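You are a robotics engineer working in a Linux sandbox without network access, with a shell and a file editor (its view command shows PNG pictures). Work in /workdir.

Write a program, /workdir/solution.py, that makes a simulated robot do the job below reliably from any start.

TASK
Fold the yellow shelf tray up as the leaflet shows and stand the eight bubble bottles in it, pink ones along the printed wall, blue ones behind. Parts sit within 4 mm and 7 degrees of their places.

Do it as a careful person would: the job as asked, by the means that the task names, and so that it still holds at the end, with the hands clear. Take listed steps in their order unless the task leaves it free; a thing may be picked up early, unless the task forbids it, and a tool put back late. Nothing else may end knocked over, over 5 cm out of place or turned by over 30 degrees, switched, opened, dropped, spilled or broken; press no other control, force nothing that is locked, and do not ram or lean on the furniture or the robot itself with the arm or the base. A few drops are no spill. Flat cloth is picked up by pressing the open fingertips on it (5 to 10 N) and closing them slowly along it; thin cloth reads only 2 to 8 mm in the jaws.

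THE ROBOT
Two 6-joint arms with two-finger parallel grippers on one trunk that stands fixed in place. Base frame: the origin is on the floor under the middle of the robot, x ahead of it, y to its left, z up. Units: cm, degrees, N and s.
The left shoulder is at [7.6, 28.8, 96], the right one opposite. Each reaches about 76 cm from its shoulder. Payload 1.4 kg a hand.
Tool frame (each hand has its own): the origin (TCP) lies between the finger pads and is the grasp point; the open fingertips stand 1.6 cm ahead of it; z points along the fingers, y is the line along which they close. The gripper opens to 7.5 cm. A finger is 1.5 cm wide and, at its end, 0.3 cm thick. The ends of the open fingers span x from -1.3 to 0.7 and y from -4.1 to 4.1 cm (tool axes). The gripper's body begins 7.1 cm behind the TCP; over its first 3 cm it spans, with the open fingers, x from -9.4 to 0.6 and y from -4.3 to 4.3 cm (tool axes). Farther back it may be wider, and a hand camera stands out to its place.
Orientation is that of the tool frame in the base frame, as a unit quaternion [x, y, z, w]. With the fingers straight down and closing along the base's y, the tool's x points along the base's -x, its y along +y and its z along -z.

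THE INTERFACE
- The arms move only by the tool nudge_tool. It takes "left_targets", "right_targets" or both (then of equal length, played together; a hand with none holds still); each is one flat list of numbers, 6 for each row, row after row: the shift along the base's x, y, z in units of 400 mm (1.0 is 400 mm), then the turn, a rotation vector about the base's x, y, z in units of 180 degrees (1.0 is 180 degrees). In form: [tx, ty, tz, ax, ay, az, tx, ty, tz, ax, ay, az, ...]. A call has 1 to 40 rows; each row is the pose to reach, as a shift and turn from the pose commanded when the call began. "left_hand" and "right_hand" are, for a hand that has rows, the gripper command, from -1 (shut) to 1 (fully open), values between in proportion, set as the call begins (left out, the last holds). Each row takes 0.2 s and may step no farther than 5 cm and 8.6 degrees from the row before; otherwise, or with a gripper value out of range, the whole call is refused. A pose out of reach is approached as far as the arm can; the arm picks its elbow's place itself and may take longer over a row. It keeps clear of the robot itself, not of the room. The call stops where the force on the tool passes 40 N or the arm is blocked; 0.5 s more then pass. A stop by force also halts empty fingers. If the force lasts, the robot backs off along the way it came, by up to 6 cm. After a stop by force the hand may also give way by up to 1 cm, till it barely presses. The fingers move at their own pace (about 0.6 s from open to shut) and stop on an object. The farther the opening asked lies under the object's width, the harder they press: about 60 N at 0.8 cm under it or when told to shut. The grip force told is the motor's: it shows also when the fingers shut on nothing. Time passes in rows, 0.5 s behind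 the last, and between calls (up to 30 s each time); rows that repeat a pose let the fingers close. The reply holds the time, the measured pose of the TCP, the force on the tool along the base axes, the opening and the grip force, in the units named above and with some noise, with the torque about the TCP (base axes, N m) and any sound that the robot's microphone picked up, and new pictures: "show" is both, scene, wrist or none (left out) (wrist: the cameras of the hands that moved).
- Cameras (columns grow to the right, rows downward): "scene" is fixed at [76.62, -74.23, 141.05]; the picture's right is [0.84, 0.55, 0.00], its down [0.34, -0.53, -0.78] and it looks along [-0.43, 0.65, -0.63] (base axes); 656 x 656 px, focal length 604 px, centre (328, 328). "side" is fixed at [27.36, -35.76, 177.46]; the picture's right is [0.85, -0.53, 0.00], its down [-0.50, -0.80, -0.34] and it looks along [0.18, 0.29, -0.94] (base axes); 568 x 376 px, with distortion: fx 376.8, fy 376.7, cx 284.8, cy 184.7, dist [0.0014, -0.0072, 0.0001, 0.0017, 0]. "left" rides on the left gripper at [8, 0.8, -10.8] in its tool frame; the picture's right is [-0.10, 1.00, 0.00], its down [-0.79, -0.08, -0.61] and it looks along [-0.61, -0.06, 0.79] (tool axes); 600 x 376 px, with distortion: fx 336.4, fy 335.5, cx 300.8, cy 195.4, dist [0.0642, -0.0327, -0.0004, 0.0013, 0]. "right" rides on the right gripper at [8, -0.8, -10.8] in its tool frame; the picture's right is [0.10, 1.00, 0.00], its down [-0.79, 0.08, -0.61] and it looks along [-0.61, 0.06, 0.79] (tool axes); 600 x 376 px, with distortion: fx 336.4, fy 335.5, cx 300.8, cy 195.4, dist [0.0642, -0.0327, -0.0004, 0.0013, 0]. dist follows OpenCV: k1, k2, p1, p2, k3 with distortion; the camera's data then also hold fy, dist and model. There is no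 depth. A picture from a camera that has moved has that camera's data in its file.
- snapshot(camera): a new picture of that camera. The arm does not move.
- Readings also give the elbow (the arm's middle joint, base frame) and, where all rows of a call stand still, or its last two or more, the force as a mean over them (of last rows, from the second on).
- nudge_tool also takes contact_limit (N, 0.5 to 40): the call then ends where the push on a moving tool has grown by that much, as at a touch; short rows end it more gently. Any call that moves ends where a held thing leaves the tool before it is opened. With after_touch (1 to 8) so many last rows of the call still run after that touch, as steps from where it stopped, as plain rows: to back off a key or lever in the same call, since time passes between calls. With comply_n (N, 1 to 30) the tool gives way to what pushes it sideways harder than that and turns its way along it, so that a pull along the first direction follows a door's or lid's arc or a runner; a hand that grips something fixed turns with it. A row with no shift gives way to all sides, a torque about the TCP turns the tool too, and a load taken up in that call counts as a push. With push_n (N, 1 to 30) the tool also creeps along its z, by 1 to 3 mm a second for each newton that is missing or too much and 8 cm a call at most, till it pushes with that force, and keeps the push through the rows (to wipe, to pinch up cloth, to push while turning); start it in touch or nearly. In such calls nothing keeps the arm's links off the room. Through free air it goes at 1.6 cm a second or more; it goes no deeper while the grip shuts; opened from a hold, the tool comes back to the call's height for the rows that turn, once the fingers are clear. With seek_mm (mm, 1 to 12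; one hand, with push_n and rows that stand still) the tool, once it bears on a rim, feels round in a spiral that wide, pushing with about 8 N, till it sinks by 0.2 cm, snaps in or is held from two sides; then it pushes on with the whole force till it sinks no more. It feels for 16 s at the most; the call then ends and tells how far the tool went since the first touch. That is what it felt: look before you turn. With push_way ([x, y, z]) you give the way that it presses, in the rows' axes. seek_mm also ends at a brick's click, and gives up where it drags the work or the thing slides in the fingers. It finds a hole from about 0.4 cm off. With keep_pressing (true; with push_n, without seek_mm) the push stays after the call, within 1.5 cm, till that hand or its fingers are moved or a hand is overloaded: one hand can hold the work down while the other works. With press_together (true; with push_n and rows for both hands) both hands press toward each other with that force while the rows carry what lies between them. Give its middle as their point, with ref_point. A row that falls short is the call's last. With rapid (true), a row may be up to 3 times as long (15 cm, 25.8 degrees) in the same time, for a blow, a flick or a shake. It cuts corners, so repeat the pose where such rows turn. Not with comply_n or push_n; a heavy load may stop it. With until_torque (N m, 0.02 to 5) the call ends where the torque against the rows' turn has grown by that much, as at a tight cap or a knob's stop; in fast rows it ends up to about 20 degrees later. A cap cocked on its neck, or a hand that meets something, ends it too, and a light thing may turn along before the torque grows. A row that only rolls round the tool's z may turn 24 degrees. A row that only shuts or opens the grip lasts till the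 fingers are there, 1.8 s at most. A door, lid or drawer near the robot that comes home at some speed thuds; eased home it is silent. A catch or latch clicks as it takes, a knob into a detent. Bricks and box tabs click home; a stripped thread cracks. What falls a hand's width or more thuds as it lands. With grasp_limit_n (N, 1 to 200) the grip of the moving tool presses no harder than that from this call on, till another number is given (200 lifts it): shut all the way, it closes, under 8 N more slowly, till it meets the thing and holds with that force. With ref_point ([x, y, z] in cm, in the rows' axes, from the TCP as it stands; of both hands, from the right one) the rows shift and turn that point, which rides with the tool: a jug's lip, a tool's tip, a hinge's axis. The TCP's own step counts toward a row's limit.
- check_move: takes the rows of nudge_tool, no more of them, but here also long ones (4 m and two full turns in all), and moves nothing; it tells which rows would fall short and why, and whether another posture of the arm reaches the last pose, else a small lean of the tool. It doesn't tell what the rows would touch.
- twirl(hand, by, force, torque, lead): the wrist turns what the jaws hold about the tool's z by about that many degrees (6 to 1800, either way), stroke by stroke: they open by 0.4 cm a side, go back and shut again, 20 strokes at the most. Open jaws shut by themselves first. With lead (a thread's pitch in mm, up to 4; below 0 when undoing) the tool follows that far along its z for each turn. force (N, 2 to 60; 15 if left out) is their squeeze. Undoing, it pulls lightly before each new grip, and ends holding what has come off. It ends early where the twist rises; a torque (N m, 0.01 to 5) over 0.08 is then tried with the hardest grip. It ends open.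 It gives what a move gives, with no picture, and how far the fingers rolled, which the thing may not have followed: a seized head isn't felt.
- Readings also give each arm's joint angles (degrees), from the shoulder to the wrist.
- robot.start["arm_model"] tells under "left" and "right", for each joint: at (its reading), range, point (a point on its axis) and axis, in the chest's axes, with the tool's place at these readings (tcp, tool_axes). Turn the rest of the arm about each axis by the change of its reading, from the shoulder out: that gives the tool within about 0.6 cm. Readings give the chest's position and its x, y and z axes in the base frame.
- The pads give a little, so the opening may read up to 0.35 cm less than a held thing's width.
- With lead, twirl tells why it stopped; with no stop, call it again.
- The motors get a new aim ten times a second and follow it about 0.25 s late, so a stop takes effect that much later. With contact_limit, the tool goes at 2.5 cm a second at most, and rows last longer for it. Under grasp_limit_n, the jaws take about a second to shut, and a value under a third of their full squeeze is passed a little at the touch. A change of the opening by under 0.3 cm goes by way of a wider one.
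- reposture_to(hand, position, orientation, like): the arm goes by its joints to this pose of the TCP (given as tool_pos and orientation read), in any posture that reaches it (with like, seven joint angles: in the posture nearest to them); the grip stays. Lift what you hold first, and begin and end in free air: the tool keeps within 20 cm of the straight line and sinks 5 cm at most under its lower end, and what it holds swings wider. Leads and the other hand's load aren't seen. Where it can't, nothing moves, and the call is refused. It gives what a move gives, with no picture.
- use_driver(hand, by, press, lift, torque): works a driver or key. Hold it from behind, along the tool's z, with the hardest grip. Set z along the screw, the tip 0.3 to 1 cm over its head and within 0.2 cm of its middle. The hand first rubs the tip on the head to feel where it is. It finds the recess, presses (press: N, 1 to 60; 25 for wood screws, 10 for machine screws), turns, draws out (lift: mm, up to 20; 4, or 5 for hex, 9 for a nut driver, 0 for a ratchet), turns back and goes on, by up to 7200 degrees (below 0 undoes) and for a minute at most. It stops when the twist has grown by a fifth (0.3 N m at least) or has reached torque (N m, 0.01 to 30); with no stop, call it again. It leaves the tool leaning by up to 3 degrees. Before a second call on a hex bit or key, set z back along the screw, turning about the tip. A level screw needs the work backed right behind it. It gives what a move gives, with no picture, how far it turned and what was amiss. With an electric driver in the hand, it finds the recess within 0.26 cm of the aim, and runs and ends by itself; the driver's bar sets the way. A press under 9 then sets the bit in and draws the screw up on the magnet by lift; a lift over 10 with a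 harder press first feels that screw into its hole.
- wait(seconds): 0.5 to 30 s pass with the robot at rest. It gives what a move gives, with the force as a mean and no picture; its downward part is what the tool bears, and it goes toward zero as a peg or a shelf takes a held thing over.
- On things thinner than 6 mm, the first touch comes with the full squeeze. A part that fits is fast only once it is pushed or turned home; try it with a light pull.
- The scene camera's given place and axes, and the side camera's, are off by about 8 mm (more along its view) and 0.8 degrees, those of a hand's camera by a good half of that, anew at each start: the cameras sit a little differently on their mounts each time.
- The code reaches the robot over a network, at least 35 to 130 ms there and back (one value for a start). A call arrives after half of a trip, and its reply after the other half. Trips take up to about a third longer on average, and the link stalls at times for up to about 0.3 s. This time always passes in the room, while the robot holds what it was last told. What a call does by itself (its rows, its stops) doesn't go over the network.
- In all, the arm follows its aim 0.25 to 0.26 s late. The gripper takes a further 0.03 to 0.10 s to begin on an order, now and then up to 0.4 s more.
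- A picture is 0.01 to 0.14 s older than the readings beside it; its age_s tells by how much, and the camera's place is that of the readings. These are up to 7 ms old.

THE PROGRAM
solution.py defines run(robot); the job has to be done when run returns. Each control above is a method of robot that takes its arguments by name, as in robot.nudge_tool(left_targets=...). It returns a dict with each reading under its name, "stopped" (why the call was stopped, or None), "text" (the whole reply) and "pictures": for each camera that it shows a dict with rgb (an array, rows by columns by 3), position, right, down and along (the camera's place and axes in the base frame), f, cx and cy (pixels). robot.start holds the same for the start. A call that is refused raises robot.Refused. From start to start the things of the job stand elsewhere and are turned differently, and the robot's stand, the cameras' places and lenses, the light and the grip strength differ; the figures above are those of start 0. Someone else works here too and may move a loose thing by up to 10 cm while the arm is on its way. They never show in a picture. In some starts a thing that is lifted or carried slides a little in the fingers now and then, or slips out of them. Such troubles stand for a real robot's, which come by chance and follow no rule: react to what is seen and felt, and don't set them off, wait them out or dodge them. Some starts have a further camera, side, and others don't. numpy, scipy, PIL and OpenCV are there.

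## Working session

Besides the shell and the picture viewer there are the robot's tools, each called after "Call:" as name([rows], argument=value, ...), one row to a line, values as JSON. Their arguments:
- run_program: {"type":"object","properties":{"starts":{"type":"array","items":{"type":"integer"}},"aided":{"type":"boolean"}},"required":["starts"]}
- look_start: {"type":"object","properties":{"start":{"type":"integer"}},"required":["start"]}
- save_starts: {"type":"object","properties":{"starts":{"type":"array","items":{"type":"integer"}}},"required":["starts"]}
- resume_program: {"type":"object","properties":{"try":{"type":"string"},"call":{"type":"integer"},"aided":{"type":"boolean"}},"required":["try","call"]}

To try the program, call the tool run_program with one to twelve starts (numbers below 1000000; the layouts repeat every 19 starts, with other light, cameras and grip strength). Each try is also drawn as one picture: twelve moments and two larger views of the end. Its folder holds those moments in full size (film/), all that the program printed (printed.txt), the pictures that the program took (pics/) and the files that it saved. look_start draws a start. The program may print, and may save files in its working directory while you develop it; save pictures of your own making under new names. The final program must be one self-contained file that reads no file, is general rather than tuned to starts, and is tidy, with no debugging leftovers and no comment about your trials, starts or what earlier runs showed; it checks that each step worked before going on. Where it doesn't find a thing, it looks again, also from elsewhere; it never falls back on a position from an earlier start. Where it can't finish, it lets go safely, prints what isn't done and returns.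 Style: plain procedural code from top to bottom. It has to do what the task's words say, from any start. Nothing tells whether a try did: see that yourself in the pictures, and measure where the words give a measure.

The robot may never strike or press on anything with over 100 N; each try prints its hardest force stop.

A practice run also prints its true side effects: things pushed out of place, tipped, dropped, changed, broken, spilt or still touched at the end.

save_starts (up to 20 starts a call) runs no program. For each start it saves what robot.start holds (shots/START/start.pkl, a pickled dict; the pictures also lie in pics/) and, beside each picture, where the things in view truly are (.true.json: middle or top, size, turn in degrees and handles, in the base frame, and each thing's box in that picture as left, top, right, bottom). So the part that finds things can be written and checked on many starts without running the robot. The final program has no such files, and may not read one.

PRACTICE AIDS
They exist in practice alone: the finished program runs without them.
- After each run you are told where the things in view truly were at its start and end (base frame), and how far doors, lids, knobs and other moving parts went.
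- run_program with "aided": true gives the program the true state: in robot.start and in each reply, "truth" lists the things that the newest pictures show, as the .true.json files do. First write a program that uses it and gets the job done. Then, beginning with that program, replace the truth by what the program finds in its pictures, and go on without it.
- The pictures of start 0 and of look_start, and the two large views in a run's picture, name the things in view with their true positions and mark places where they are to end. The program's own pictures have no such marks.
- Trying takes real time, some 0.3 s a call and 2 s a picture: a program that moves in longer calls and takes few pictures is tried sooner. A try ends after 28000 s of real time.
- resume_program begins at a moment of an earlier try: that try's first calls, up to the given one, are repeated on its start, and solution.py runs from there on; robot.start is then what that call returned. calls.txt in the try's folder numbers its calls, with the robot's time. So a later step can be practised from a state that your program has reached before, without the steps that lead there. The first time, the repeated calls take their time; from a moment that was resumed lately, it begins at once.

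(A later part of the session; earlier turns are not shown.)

```bash
cd /workdir; ls; ls dev src runs | head -120; wc -l src/*.py dev/x_common.py dev/e21.py; cat mk.sh
```

```text
dev
mk.sh
pics
runs
shots
solution.py
src
start0
dev:
base.py
cal.py
cal2.py
dry.py
e1.py
e10.py
e11.py
e12.py
e13.py
e14.py
e15.py
e16.py
e17.py
e18.py
e19.py
e2.py
e20.py
e21.py
e3.py
e4.py
e5.py
e6.py
e7.py
e8.py
e9.py
fing.py
geo.py
kin.py
lay.py
mont.py
off.py
r1.py
rect.py
rectall.py
t.py
t_search.py
views.pkl
x_common.py

runs:
002_start0
003_start0
003_start10
003_start12
004_start12
005_start12
006_start12
007_start12
008_start12
009_start12
010_start12
011_start12
012_start12
013_start12
014_start12
015_start12
016_start12
017_start12
018_start12
019_start12
020_start12
021_start12
022_start12
023_start12
024_start12
025_start12
026_start12
027_start12
028_start12
029_start12
030_start12
031_start12
032_start12
033_start12
034_start12
035_start12
036_start12
037_start12
038_start12
039_start12
040_start12
041_start12
042_start12
043_start12
044_start12
045_start12
046_start12
047_start12
048_start12

src:
a_arms.py
b_vision.py
  254 src/a_arms.py
  295 src/b_vision.py
  156 dev/x_common.py
   24 dev/e21.py
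  729 total
#!/bin/bash
# mk.sh experiment [checkpoint]
cat src/a_arms.py src/b_vision.py dev/x_common.py > solution.py
if [ -n "$2" ]; then python3 -c "
import base64,zlib,sys; print('STATE='+repr(base64.b64encode(zlib.compress(open('$2','rb').read())).decode()))" >> solution.py; fi
cat $1 >> solution.py
```

```bash
cd /workdir; cat src/a_arms.py
```

```text
"""Fold a roll-end shelf tray and stand eight bottles in it.

Units are cm, degrees and N. The tray's frame has its origin on the table under the middle
of its floor, x toward the back wall, y toward the left end and z up.
"""
import re

import cv2
import numpy as np
from scipy import ndimage
from scipy.optimize import least_squares
from scipy.spatial.transform import Rotation

HANDS = ("left", "right")
SIDE = {"left": 1, "right": -1}
OTHER = {"left": "right", "right": "left"}
JOINTS = [0, 1, 3, 4, 5, 6]
TABLE_Z = 74.0
UP = np.array([0.0, 0.0, 1.0])
DOWN = np.diag([-1.0, 1.0, -1.0])
TIP = np.array([0.6, 0.0, 1.6])
SERVO_GAIN = np.array([400.0, 420, 420, 13, 12, 10])
FLEX_SHARE = np.array([0.3, 0.3, 0.3, 0.13, 0.13, 0.13])

S = {}


class Trouble(Exception):
    """A step that could not be done."""


class Halted(Trouble):
    """A move that the robot cut short."""


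# ---------------------------------------------------------------- geometry

def unit(v):
    v = np.asarray(v, float)
    return v / np.linalg.norm(v, axis=-1, keepdims=True)


def turn(axis, degrees):
    x, y, z = axis
    k = np.array([[0, -z, y], [z, 0, -x], [-y, x, 0]], float)
    a = np.radians(degrees)
    return np.eye(3) + np.sin(a) * k + (1 - np.cos(a)) * k @ k


def rot_x(degrees):
    return turn((1, 0, 0), degrees)


def rot_y(degrees):
    return turn((0, 1, 0), degrees)


def rot_z(degrees):
    return turn((0, 0, 1), degrees)


def rotvec(matrix):
    return Rotation.from_matrix(matrix).as_rotvec()


def from_rotvec(vector):
    return cv2.Rodrigues(np.asarray(vector, float))[0]


def pose(position, rotation=np.eye(3)):
    out = np.eye(4)
    out[:3, :3] = rotation
    out[:3, 3] = position
    return out


def inverse(frame):
    return pose(-frame[:3, :3].T @ frame[:3, 3], frame[:3, :3].T)


def apply(frame, points):
    return np.asarray(points, float) @ frame[:3, :3].T + frame[:3, 3]


def blend(a, b, t):
    swing = from_rotvec(t * rotvec(b[:3, :3] @ a[:3, :3].T))
    return pose(a[:3, 3] + t * (b[:3, 3] - a[:3, 3]), swing @ a[:3, :3])


def apart(a, b):
    """Distance and angle between two poses."""
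    angle = np.degrees(np.linalg.norm(rotvec(b[:3, :3] @ a[:3, :3].T)))
    return np.linalg.norm(b[:3, 3] - a[:3, 3]), angle


# ---------------------------------------------------------------- arms

def load_arms(start):
    chest = np.array(start["chest position"], float)
    for hand in HANDS:
        model = start["arm_model"][hand]
        axes = Rotation.from_matrix(np.array(model["tool_axes"]).T).as_matrix()
        S[hand] = {
            "at": np.array(model["at"])[JOINTS],
            "range": np.array(model["range"])[JOINTS],
            "points": np.array(model["point"])[JOINTS] + chest,
            "axes": unit(np.array(model["axis"])[JOINTS]),
            "home": pose(np.array(model["tcp"]) + chest, axes),
            "offsets": np.zeros(7),
            "trim": np.eye(4),
            "bias": np.zeros(6),
            "command": reading(hand, start),
            "joints": np.array(start[hand + "_joint angles"])[JOINTS],
        }


def reading(hand, reply):
    axes = Rotation.from_quat(reply[hand + "_orientation"]).as_matrix()
    return pose(reply[hand + "_tool_pos"], axes)


def forward(hand, joints):
    """The tool's pose, with each joint's place and axis."""
    arm = S[hand]
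    frame, points, axes = np.eye(4), [], []
    for point, axis, angle in zip(arm["points"], arm["axes"], joints - arm["at"]):
        points.append(apply(frame, point))
        axes.append(frame[:3, :3] @ axis)
        swing = turn(axis, angle)
        frame = frame @ pose(point - swing @ point, swing)
    return frame @ arm["home"], np.array(points), np.array(axes)


def true_joints(hand, joints, offsets=None):
    """Joint angles with their zero errors and the wrist's sag under the hand's weight."""
    offsets = S[hand]["offsets"] if offsets is None else offsets
    out = joints + offsets[:6]
    out[3] += offsets[6] * np.sin(np.radians(180 - joints[1:4].sum()))
    return out


def solve(hand, goal, joints=None):
    """Joint readings that put the tool at goal, and how far they miss it."""
    arm = S[hand]
    if joints is None:
        dx, dy = goal[:2, 3] - arm["points"][0, :2]
        joints = np.array([np.degrees(np.arctan2(dy, dx)) * arm["axes"][0, 2], 30, 70, 50, 90, 0])
    for _ in range(30):
        tool, points, axes = forward(hand, true_joints(hand, joints))
        error = np.r_[goal[:3, 3] - tool[:3, 3], 20 * rotvec(goal[:3, :3] @ tool[:3, :3].T)]
        if np.linalg.norm(error) < 0.01:
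            break
        jacobian = np.vstack([np.cross(axes, tool[:3, 3] - points).T, 20 * axes.T])
        step = np.degrees(np.linalg.solve(jacobian.T @ jacobian + np.eye(6), jacobian.T @ error))
        step *= min(1.0, 25 / np.abs(step).max())
        joints = np.clip(joints + step, *arm["range"].T)
    return joints, np.linalg.norm(error)


def room(hand, goal):
    """Degrees that the tightest joint has to spare at goal; negative out of reach."""
    joints, miss = solve(hand, goal)
    if miss > 0.05:
        return -miss
    low, high = S[hand]["range"].T
    return min((joints - low - [0, 0, 14, 0, 0, 0]).min(), (high - joints).min())


def corrected(hand, read, joints, offsets=None, bias=0.0):
    """Where the tool truly is when the motors tell the pose read."""
    true = forward(hand, true_joints(hand, joints - FLEX_SHARE * bias, offsets))[0]
    return true @ inverse(forward(hand, joints)[0]) @ read


def tool(hand):
    joints = np.array(S["reply"][hand + "_joint angles"])[JOINTS]
    return S[hand]["trim"] @ corrected(hand, reading(hand, S["reply"]), joints, bias=S[hand]["bias"])


def aim(hand):
    """Where the tool was last told to be."""
    return S[hand]["trim"] @ forward(hand, true_joints(hand, S[hand]["joints"]))[0]


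def joints_now(hand):
    """The joint angles, refined on the finer reading of the tool's pose."""
    joints = np.array(S["reply"][hand + "_joint angles"])[JOINTS]
    return solve(hand, inverse(S[hand]["trim"]) @ tool(hand), joints)[0]


def bias_for(hand, goal, force, point=TIP):
    """The joint offsets with which the soft joints exert a force (base axes) at a point of the tool."""
    joints = solve(hand, inverse(S[hand]["trim"]) @ goal, S[hand]["joints"])[0]
    frame, points, axes = forward(hand, true_joints(hand, joints))
    torques = np.cross(axes, apply(frame, point) - points) @ force / 100
    return np.degrees(torques / SERVO_GAIN) / (1 - FLEX_SHARE)


def line(start, goal, step=3.0, swing=6.5):
    distance, angle = apart(start, goal)
    count = max(1, int(np.ceil(distance / step)), int(np.ceil(angle / swing)))
    return [blend(start, goal, (i + 1) / count) for i in range(count)]


def through(hand, goals, step=3.0, swing=6.5):
    path = [aim(hand)]
    for goal in goals:
        path += line(path[-1], goal, step, swing)
    return path[1:]


def play(paths, grips=None, hold=0, biases=None, **options):
    """Run the hands through their lists of poses, while their biases fade to the new ones."""
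    count, commands = 0, {}
    for hand, path in paths.items():
        arm, commands[hand] = S[hand], []
        joints, bias = arm["joints"], (biases or {}).get(hand, np.zeros(6))
        steps = max(len(path), int(np.abs(bias - arm["bias"]).max() / 2) + 1)
        for i in range(steps):
            goal = path[(i + 1) * len(path) // steps - 1] if (i + 1) * len(path) >= steps else aim(hand)
            joints, miss = solve(hand, inverse(arm["trim"]) @ goal, joints)
            if miss > 0.3:
                raise Trouble(f"the {hand} arm cannot reach {goal[:3, 3].round(1)}")
            now = arm["bias"] + (bias - arm["bias"]) * (i + 1) / steps
            commands[hand].append((forward(hand, joints + now)[0], joints, now))
        count = max(count, steps + hold)
    for hand, gap in (grips or {}).items():
        options[hand + "_hand"] = float(np.clip(gap / 3.75 - 1, -1, 1))
    for first in range(0, count, 40):
        rows = {hand: (rows + rows[-1:] * count)[first:min(count, first + 40)] for hand, rows in commands.items()}
        for hand in rows:
            base = S[hand]["command"]
            options[hand + "_targets"] = [
                float(value) for row, _, _ in rows[hand]
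                for value in np.r_[(row[:3, 3] - base[:3, 3]) / 40,
                                   rotvec(row[:3, :3] @ base[:3, :3].T) / np.pi]]
        reply = S["reply"] = S["robot"].nudge_tool(**options)
        short = re.search(r"out of reach.*?row (\d+)", reply["text"])
        for hand in rows:
            arm = S[hand]
            arm["command"], arm["joints"], arm["bias"] = rows[hand][int(short[1]) - 1 if short else -1]
        if reply["stopped"]:
            for hand in HANDS:
                if hand in rows or f"({hand} hand)" in reply["stopped"]:
                    S[hand]["bias"] = np.zeros(6)
                    S[hand]["command"], S[hand]["joints"] = reading(hand, reply), joints_now(hand)
        if reply["stopped"] or short:
            raise Halted(reply["stopped"] or "a pose was out of reach")


def go(hand, *goals, step=3.0, swing=6.5, gap=None, bias=None, **options):
    grips = None if gap is None else {hand: gap}
    biases = None if bias is None else {hand: bias}
    play({hand: through(hand, goals, step, swing)}, grips, biases=biases, **options)
```

```bash
cd /workdir; cat dev/x_common.py; cat dev/e21.py
```

```text
import pickle, base64, zlib
np.set_printoptions(suppress=True,precision=2,linewidth=200)
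class Counting:
    def __init__(s,r,n=0): s.r=r; s.n=n; s.start=r.start; s.Refused=r.Refused
    def __getattr__(s,k):
        f=getattr(s.r,k)
        def g(*a,**kw):
            s.n+=1; out=f(*a,**kw)
            if out.get('stopped'): print('  STOP call',s.n,out['stopped'])
            if 'out of reach' in out['text']: print('  SHORT call',s.n,[l for l in out['text'].split('\n') if 'out of reach' in l])
            if 'sound' in out['text'] or 'heard' in out['text']: print('  SOUND call',s.n,[l for l in out['text'].split('\n') if 'sound' in l or 'heard' in l])
            return out
        return g
def checkpoint(name):
    d={k:v for k,v in S.items() if k not in('robot','reply')}; d['n']=S['robot'].n
    pickle.dump(d,open(f'ck_{name}.pkl','wb')); print('checkpoint',name,'call',d['n'])
def restore(robot):
    S.update(pickle.loads(zlib.decompress(base64.b64decode(STATE)))); S['robot']=Counting(robot,S['n']); S['reply']=robot.start
    for h in HANDS: S[h].setdefault('bias',np.zeros(6))
def T(): return tray_frame(S['place'])
def lean(az,tilt,roll=0,side=0): return rot_z(az)@rot_y(-tilt)@rot_x(side)@DOWN@rot_z(roll)
def at(p,R,tip=TIP):
    return T()@pose(np.array(p,float)-R@tip,R)
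def tip_in_tray(h,tip=TIP): return apply(inverse(T())@tool(h),tip)
def truth(r=None):
    r=r or S['reply']; o={}
    for t in r.get('truth',[]):
        if 'yellow' in t['name']:
            n=''.join(w[0] for w in t['name'].split()[3:])
            o[n or 'T']=t['now'] if n else (t['centre'],t['yaw'],t['tilt'])
    return o
def say(tag,h,tip=TIP):
    r=S['reply']; print(S['robot'].n,tag,h[0],'tip',tip_in_tray(h,tip),'F',(np.array(r[h+'_force'])@T()[:3,:3]).round(0),'g',r[h+'_finger_gap'],r[h+'_grasp_force'],' '.join(f'{k}={v}' for k,v in truth().items() if (abs(v)>.4 if k!='T' else S.get('lastT')!=v)))
    S['lastT']=truth().get('T',S.get('lastT'))
def azim(h,p):
    w=apply(T(),p); return np.degrees(np.arctan2(w[1]-30*SIDE[h],w[0]-6))-S['place'][2]
def park(h): return pose((27,36*SIDE[h],97),rot_y(-15)@DOWN)
def survey(robot):
    S['robot']=Counting(robot); S['reply']=robot.start; load_arms(robot.start)
    V=[make_view(p) for p in robot.start['pictures'].values()]
    S['place'],sc=search_blank(V,[v['pose'] for v in V])
    play({h:through(h,[park(h)],4.5,8) for h in HANDS},{h:7.5 for h in HANDS})
    sight=[]; flat=dict.fromkeys(FOLDS,0.)
    for h in HANDS:
        s=SIDE[h]; views=[]
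        for p,da,tilt,roll in [((3,0,17),0,12,0),((2,2*s,9),0,15,-45*s),((0,0,8),0,25,30*s),((0,2*s,16),0,15,0)]:
            az=azim(h,p)
            while room(h,at(p,lean(az,tilt,roll)))<4: tilt+=3
            go(h,at(p,lean(az,tilt,roll)),step=4.5,swing=8,hold=1); views.append(snap(h))
        go(h,park(h),step=4.5,swing=8)
        S[h]['mount'],n=fit_mount(views); print(h,'mount',S[h]['mount'][:3,3],n)
        for v in views:
            cam=hand_camera(v)
            if v is views[0]: pl,_=search_blank([v],[cam]); cam=T()@inverse(tray_frame(pl))@cam; c0=cam@inverse(hand_camera(v))
            cam,m=fit_camera(v,c0@hand_camera(v),S['place'],flat,(25,15,8,4,3))
            e=outline_misfit(v,inverse(cam)@T(),flat,m); print(len(e),np.median(np.abs(e)).round(2),end='; ')
            sight.append((v,inverse(T())@cam))
    print('rms',calibrate(sight),S['place'],S['left']['offsets'],S['right']['offsets'])
def camtip(h,angles=None):
    v=snap(h); cam,m=fit_camera(v,S[h]['trim']@hand_camera(v),S['place'],angles or S['angles'],(8,4,3))
    t=apply(inverse(T())@cam@inverse(S[h]['mount']),TIP); print('  camtip',h[0],t,'model',tip_in_tray(h),len(m[0])); return t
def check(h,*goals):
    base=S[h]['command']; rows=[]; j=S[h]['joints']
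    for g in goals:
        j,miss=solve(h,g,j); row=forward(h,j)[0]
        rows+=[float(v) for v in np.r_[(row[:3,3]-base[:3,3])/40,rotvec(row[:3,:3]@base[:3,:3].T)/np.pi]]
    return S['robot'].check_move(**{h+'_targets':rows})
def jac(h,q,tip=np.zeros(3)):
    t,P,A=forward(h,true_joints(h,q)); return np.cross(A,apply(t,tip)-P).T/100
def qnow(h):
    q=np.array(S['reply'][h+'_joint angles'])[JOINTS]; return q
KP=np.array([400,420,420,13,12,10.])
def loaded(h,goal,F,tip=TIP):
    q,_=solve(h,goal,S[h]['joints']); dq=np.degrees(jac(h,q,tip).T@(T()[:3,:3]@np.array(F,float))/KP)
    return forward(h,true_joints(h,q+dq))[0]
def lowest(R,gap=0,which=0):
    """lowest corner of the finger ends (tool coords); which=+-1 picks one finger"""
    c=np.array([(x,s*(gap/2+y),1.6) for x in (-.5,.6) for s in ((which,) if which else (1,-1)) for y in (0,.2)])
    return c[np.argmin(c@R[2])]

def about(p,axis,deg):
    W=turn(axis,deg); p=np.array(p,float); return T()@pose(p-W@p,W)@inverse(T())
def scene(h='left'):
    S['reply']=S['robot'].nudge_tool(**{h+'_targets':[0.]*6},show='scene')
def Ft(h): return np.array(S['reply'][h+'_force'])@T()[:3,:3]
def retruth(h='left'):
    t=truth()
    if 'T' not in t: scene(h); t=truth()
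    if 'T' in t: S['place']=np.array([*t['T'][0][:2],t['T'][1]+90])
def hold(h,p,R,F=22,gap=0,tip=TIP):
    go(h,at((*p,7),R,tip),at((*p,1.2),R,tip),gap=gap); return go(h,loaded(h,at((*p,.3),R,tip),(0,0,-F),tip),step=.5,hold=1)
def up(h,dz=7,**k): return go(h,pose((0,0,dz))@aim(h),**k)
MID=np.array([.6,0,1.6])
def cop(h,axis):
    r=S['reply']; F=Ft(h); tq=np.array(r[h+'_torque'])@T()[:3,:3]
    tq=tq-np.cross((inverse(T())@tool(h))[:3,:3]@MID/100,F); return 100*tq@axis/max(F[2],3)
def seat(h,c,R0,axis,d,press,want=(-2.3,.5),mid=-1):
    for i in range(9):
        go(h,loaded(h,at(c,turn(axis,d)@R0,MID),(0,0,-press),MID),step=.4,swing=4,hold=2); x=cop(h,axis)
        if want[0]<x<want[1]: break
        d+=np.clip((x-mid)*.2,-.8,.8)
    return d
def grip(h): return S['reply'][h+'_finger_gap'],S['reply'][h+'_grasp_force']
def check2(paths):
    kw={}
    for h,goals in paths.items():
        base=S[h]['command']; rows=[]; j=S[h]['joints']
        for g in goals:
            j,miss=solve(h,g,j); row=forward(h,j)[0]
            rows+=[float(v) for v in np.r_[(row[:3,3]-base[:3,3])/40,rotvec(row[:3,:3]@base[:3,:3].T)/np.pi]]
        kw[h+'_targets']=rows
    return S['robot'].r.check_move(**kw)

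LOG=[]
def log(h):
    r=S['reply']; LOG.append((h,S[h]['joints']+S[h]['bias'],joints_now(h),np.array(r[h+'_force']),np.array(r[h+'_torque'])))
    pickle.dump(LOG,open('log.pkl','wb'))
def load(h,goal,F,tip=TIP):
    q,_=solve(h,inverse(S[h]['trim'])@goal,S[h]['joints']); return np.degrees(jac(h,q,tip).T@(T()[:3,:3]@np.array(F,float))/KP)
def press(h,R,tip,F,z=None,**k):
    p=tip_in_tray(h,tip)
    if z is not None: p[2]=z
    g=at(p,R,tip); out=go(h,g,bias=load(h,g,F,tip),**k); log(h); return out
def follow(h,g,gain=.7,lead=0,**k):
    b=S[h]['bias']+gain*(S[h]['joints']-joints_now(h)); out=go(h,g,bias=b,**k); log(h); return out
def wait(s): S['reply']=S['robot'].wait(seconds=s)
def hold(h,p,R,F=30,gap=0,tip=TIP):
    go(h,at((*p,9),R,tip),at((*p,1.2),R,tip),gap=gap,grasp_limit_n=200)
    g=at((*p,.2),R,tip); go(h,g,bias=load(h,g,(0,0,-12),tip),step=.4)
    for i in range(2): press(h,R,tip,(0,0,-F),hold=1)
    S['holder']=(h,R,tip,F)
def both(h,g,F,tip,share=.6,**k):
    o,R,t,P=S['holder']; go_=at(tip_in_tray(o,t),R,t)
    return play({h:through(h,[g],.3,3),o:through(o,[go_])},biases={h:load(h,g,F,tip),o:load(o,go_,(-share*F[0],-share*F[1],-P),t)},**k)
def sync(h,goal=None):
    goal=aim(h) if goal is None else goal
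    q,_=solve(h,inverse(S[h]['trim'])@goal,S[h]['joints']); c=forward(h,q)[0]
    S['reply']=S['robot'].reposture_to(hand=h,position=[float(v) for v in c[:3,3]],orientation=[float(v) for v in Rotation.from_matrix(c[:3,:3]).as_quat()],like=[float(v) for v in np.insert(q,2,0)])
    S[h].update(command=c,joints=q,bias=np.zeros(6))
def diff(h):
    r=reading(h,S['reply']); c=S[h]['command']; return (r[:3,3]-c[:3,3]).round(2),np.degrees(rotvec(r[:3,:3]@c[:3,:3].T)).round(1)

def load(h,goal,F,tip=TIP): return bias_for(h,goal,T()[:3,:3]@np.array(F,float),tip)
def press(h,R,tip,F,shift=(0,0,0),hold=1,**k):
    g=at(tip_in_tray(h,tip)+shift,R,tip); go(h,g,bias=load(h,g,F,tip),hold=hold,**k)
def push(h,p,R,tip,F,hold=1,step=.4,**k):
    g=at(p,R,tip); go(h,g,bias=load(h,g,F,tip),hold=hold,step=step,**k)
def hold(h,p,R,F=(0,0,-16),gap=0,tip=TIP):
    go(h,at((*p,9),R,tip),at((*p,1.2),R,tip),gap=gap,grasp_limit_n=200)
    push(h,(*p,.3),R,tip,(0,0,-9)); press(h,R,tip,F)
def guard(f):
    def run(robot):
        try: f(robot)
        except Trouble as e: print('TROUBLE',e)
    return run
def st(tag,h,key,tip): print(f' {tag}:{truth().get(key)}/{grip(h)[1]:.0f}/{grip(h)[0]}/{Ft(h)[0]:.0f},{Ft(h)[2]:.0f}',end='')
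def hybrid(h,sx,y,key,bs,t=8,P=19,Sq=12,gap=7.2,tilt=26,w=6):
    R=lambda b: rot_y(b*sx)@lean(-90*SIDE[h],tilt); O=np.array([.6,np.sign(R(0)[0,1]*sx)*gap/2,1.6]); I=O*[1,-1,1]
    go(h,at((sx*11,y,3),R(2),O),at((sx*11,y,.7),R(5),O),gap=gap,hold=1)
    push(h,(sx*11,y,0),R(5),O,(0,0,-3))
    press(h,R(5),O,(-sx*4,0,-2),shift=(-sx*.6,0,0)); st('touch',h,key,O)
    p=tip_in_tray(h,I); push(h,(p[0],p[1],.2),R(2),I,(-sx*4,0,-P*.7),swing=1); st('land',h,key,I)
    press(h,R(1),I,(-sx*t,0,-P))
    press(h,R(0),I,(-sx*t,0,-P),gap=0,grasp_limit_n=Sq,hold=6); st('grip',h,key,I)
    for i,b in enumerate(bs):
        I=I*[1,0,1]+[0,np.sign(I[1])*grip(h)[0]/2,0]
        press(h,R(b),I,(-sx*t,0,-P),swing=1.2,gap=0,grasp_limit_n=Sq+.3*(1-i%2)); st(b,h,key,I)
        if grip(h)[1]<2: break
    else: wait(w); st('wait',h,key,I)
    p=tip_in_tray(h,I); push(h,p,R(.5),I,(-sx*t/2,0,-P),swing=1.5); st('back',h,key,I); push(h,p,R(2),I,(0,0,-5),swing=2,gap=7.5); go(h,pose((0,0,1))@aim(h),hold=1); up(h,2); print(' rest',truth().get(key),truth().get('T')); retruth(h)
@guard
def run(robot):
    restore(robot); scene(); h='right'; RH=lean(0,15,0,-25)
    hold('left',(0,1.5),RH,(3,0,-16)); say('hold','left')
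    hybrid(h,1,-6,'bw',(-3,-6),w=4)
    hybrid(h,1,-6,'bw',(-4,-8,-11,-14,-17)); checkpoint('bw')
    up('left',3); hold('left',(0,7),lean(0,15,0,-32),(-2,0,-16))
    hybrid(h,-1,-6,'fw',(-4,-8,-11,-14,-17),tilt=1)
    hybrid(h,-1,-6,'fw',(-4,-8,-11,-14,-17),tilt=10); checkpoint('fw')
```

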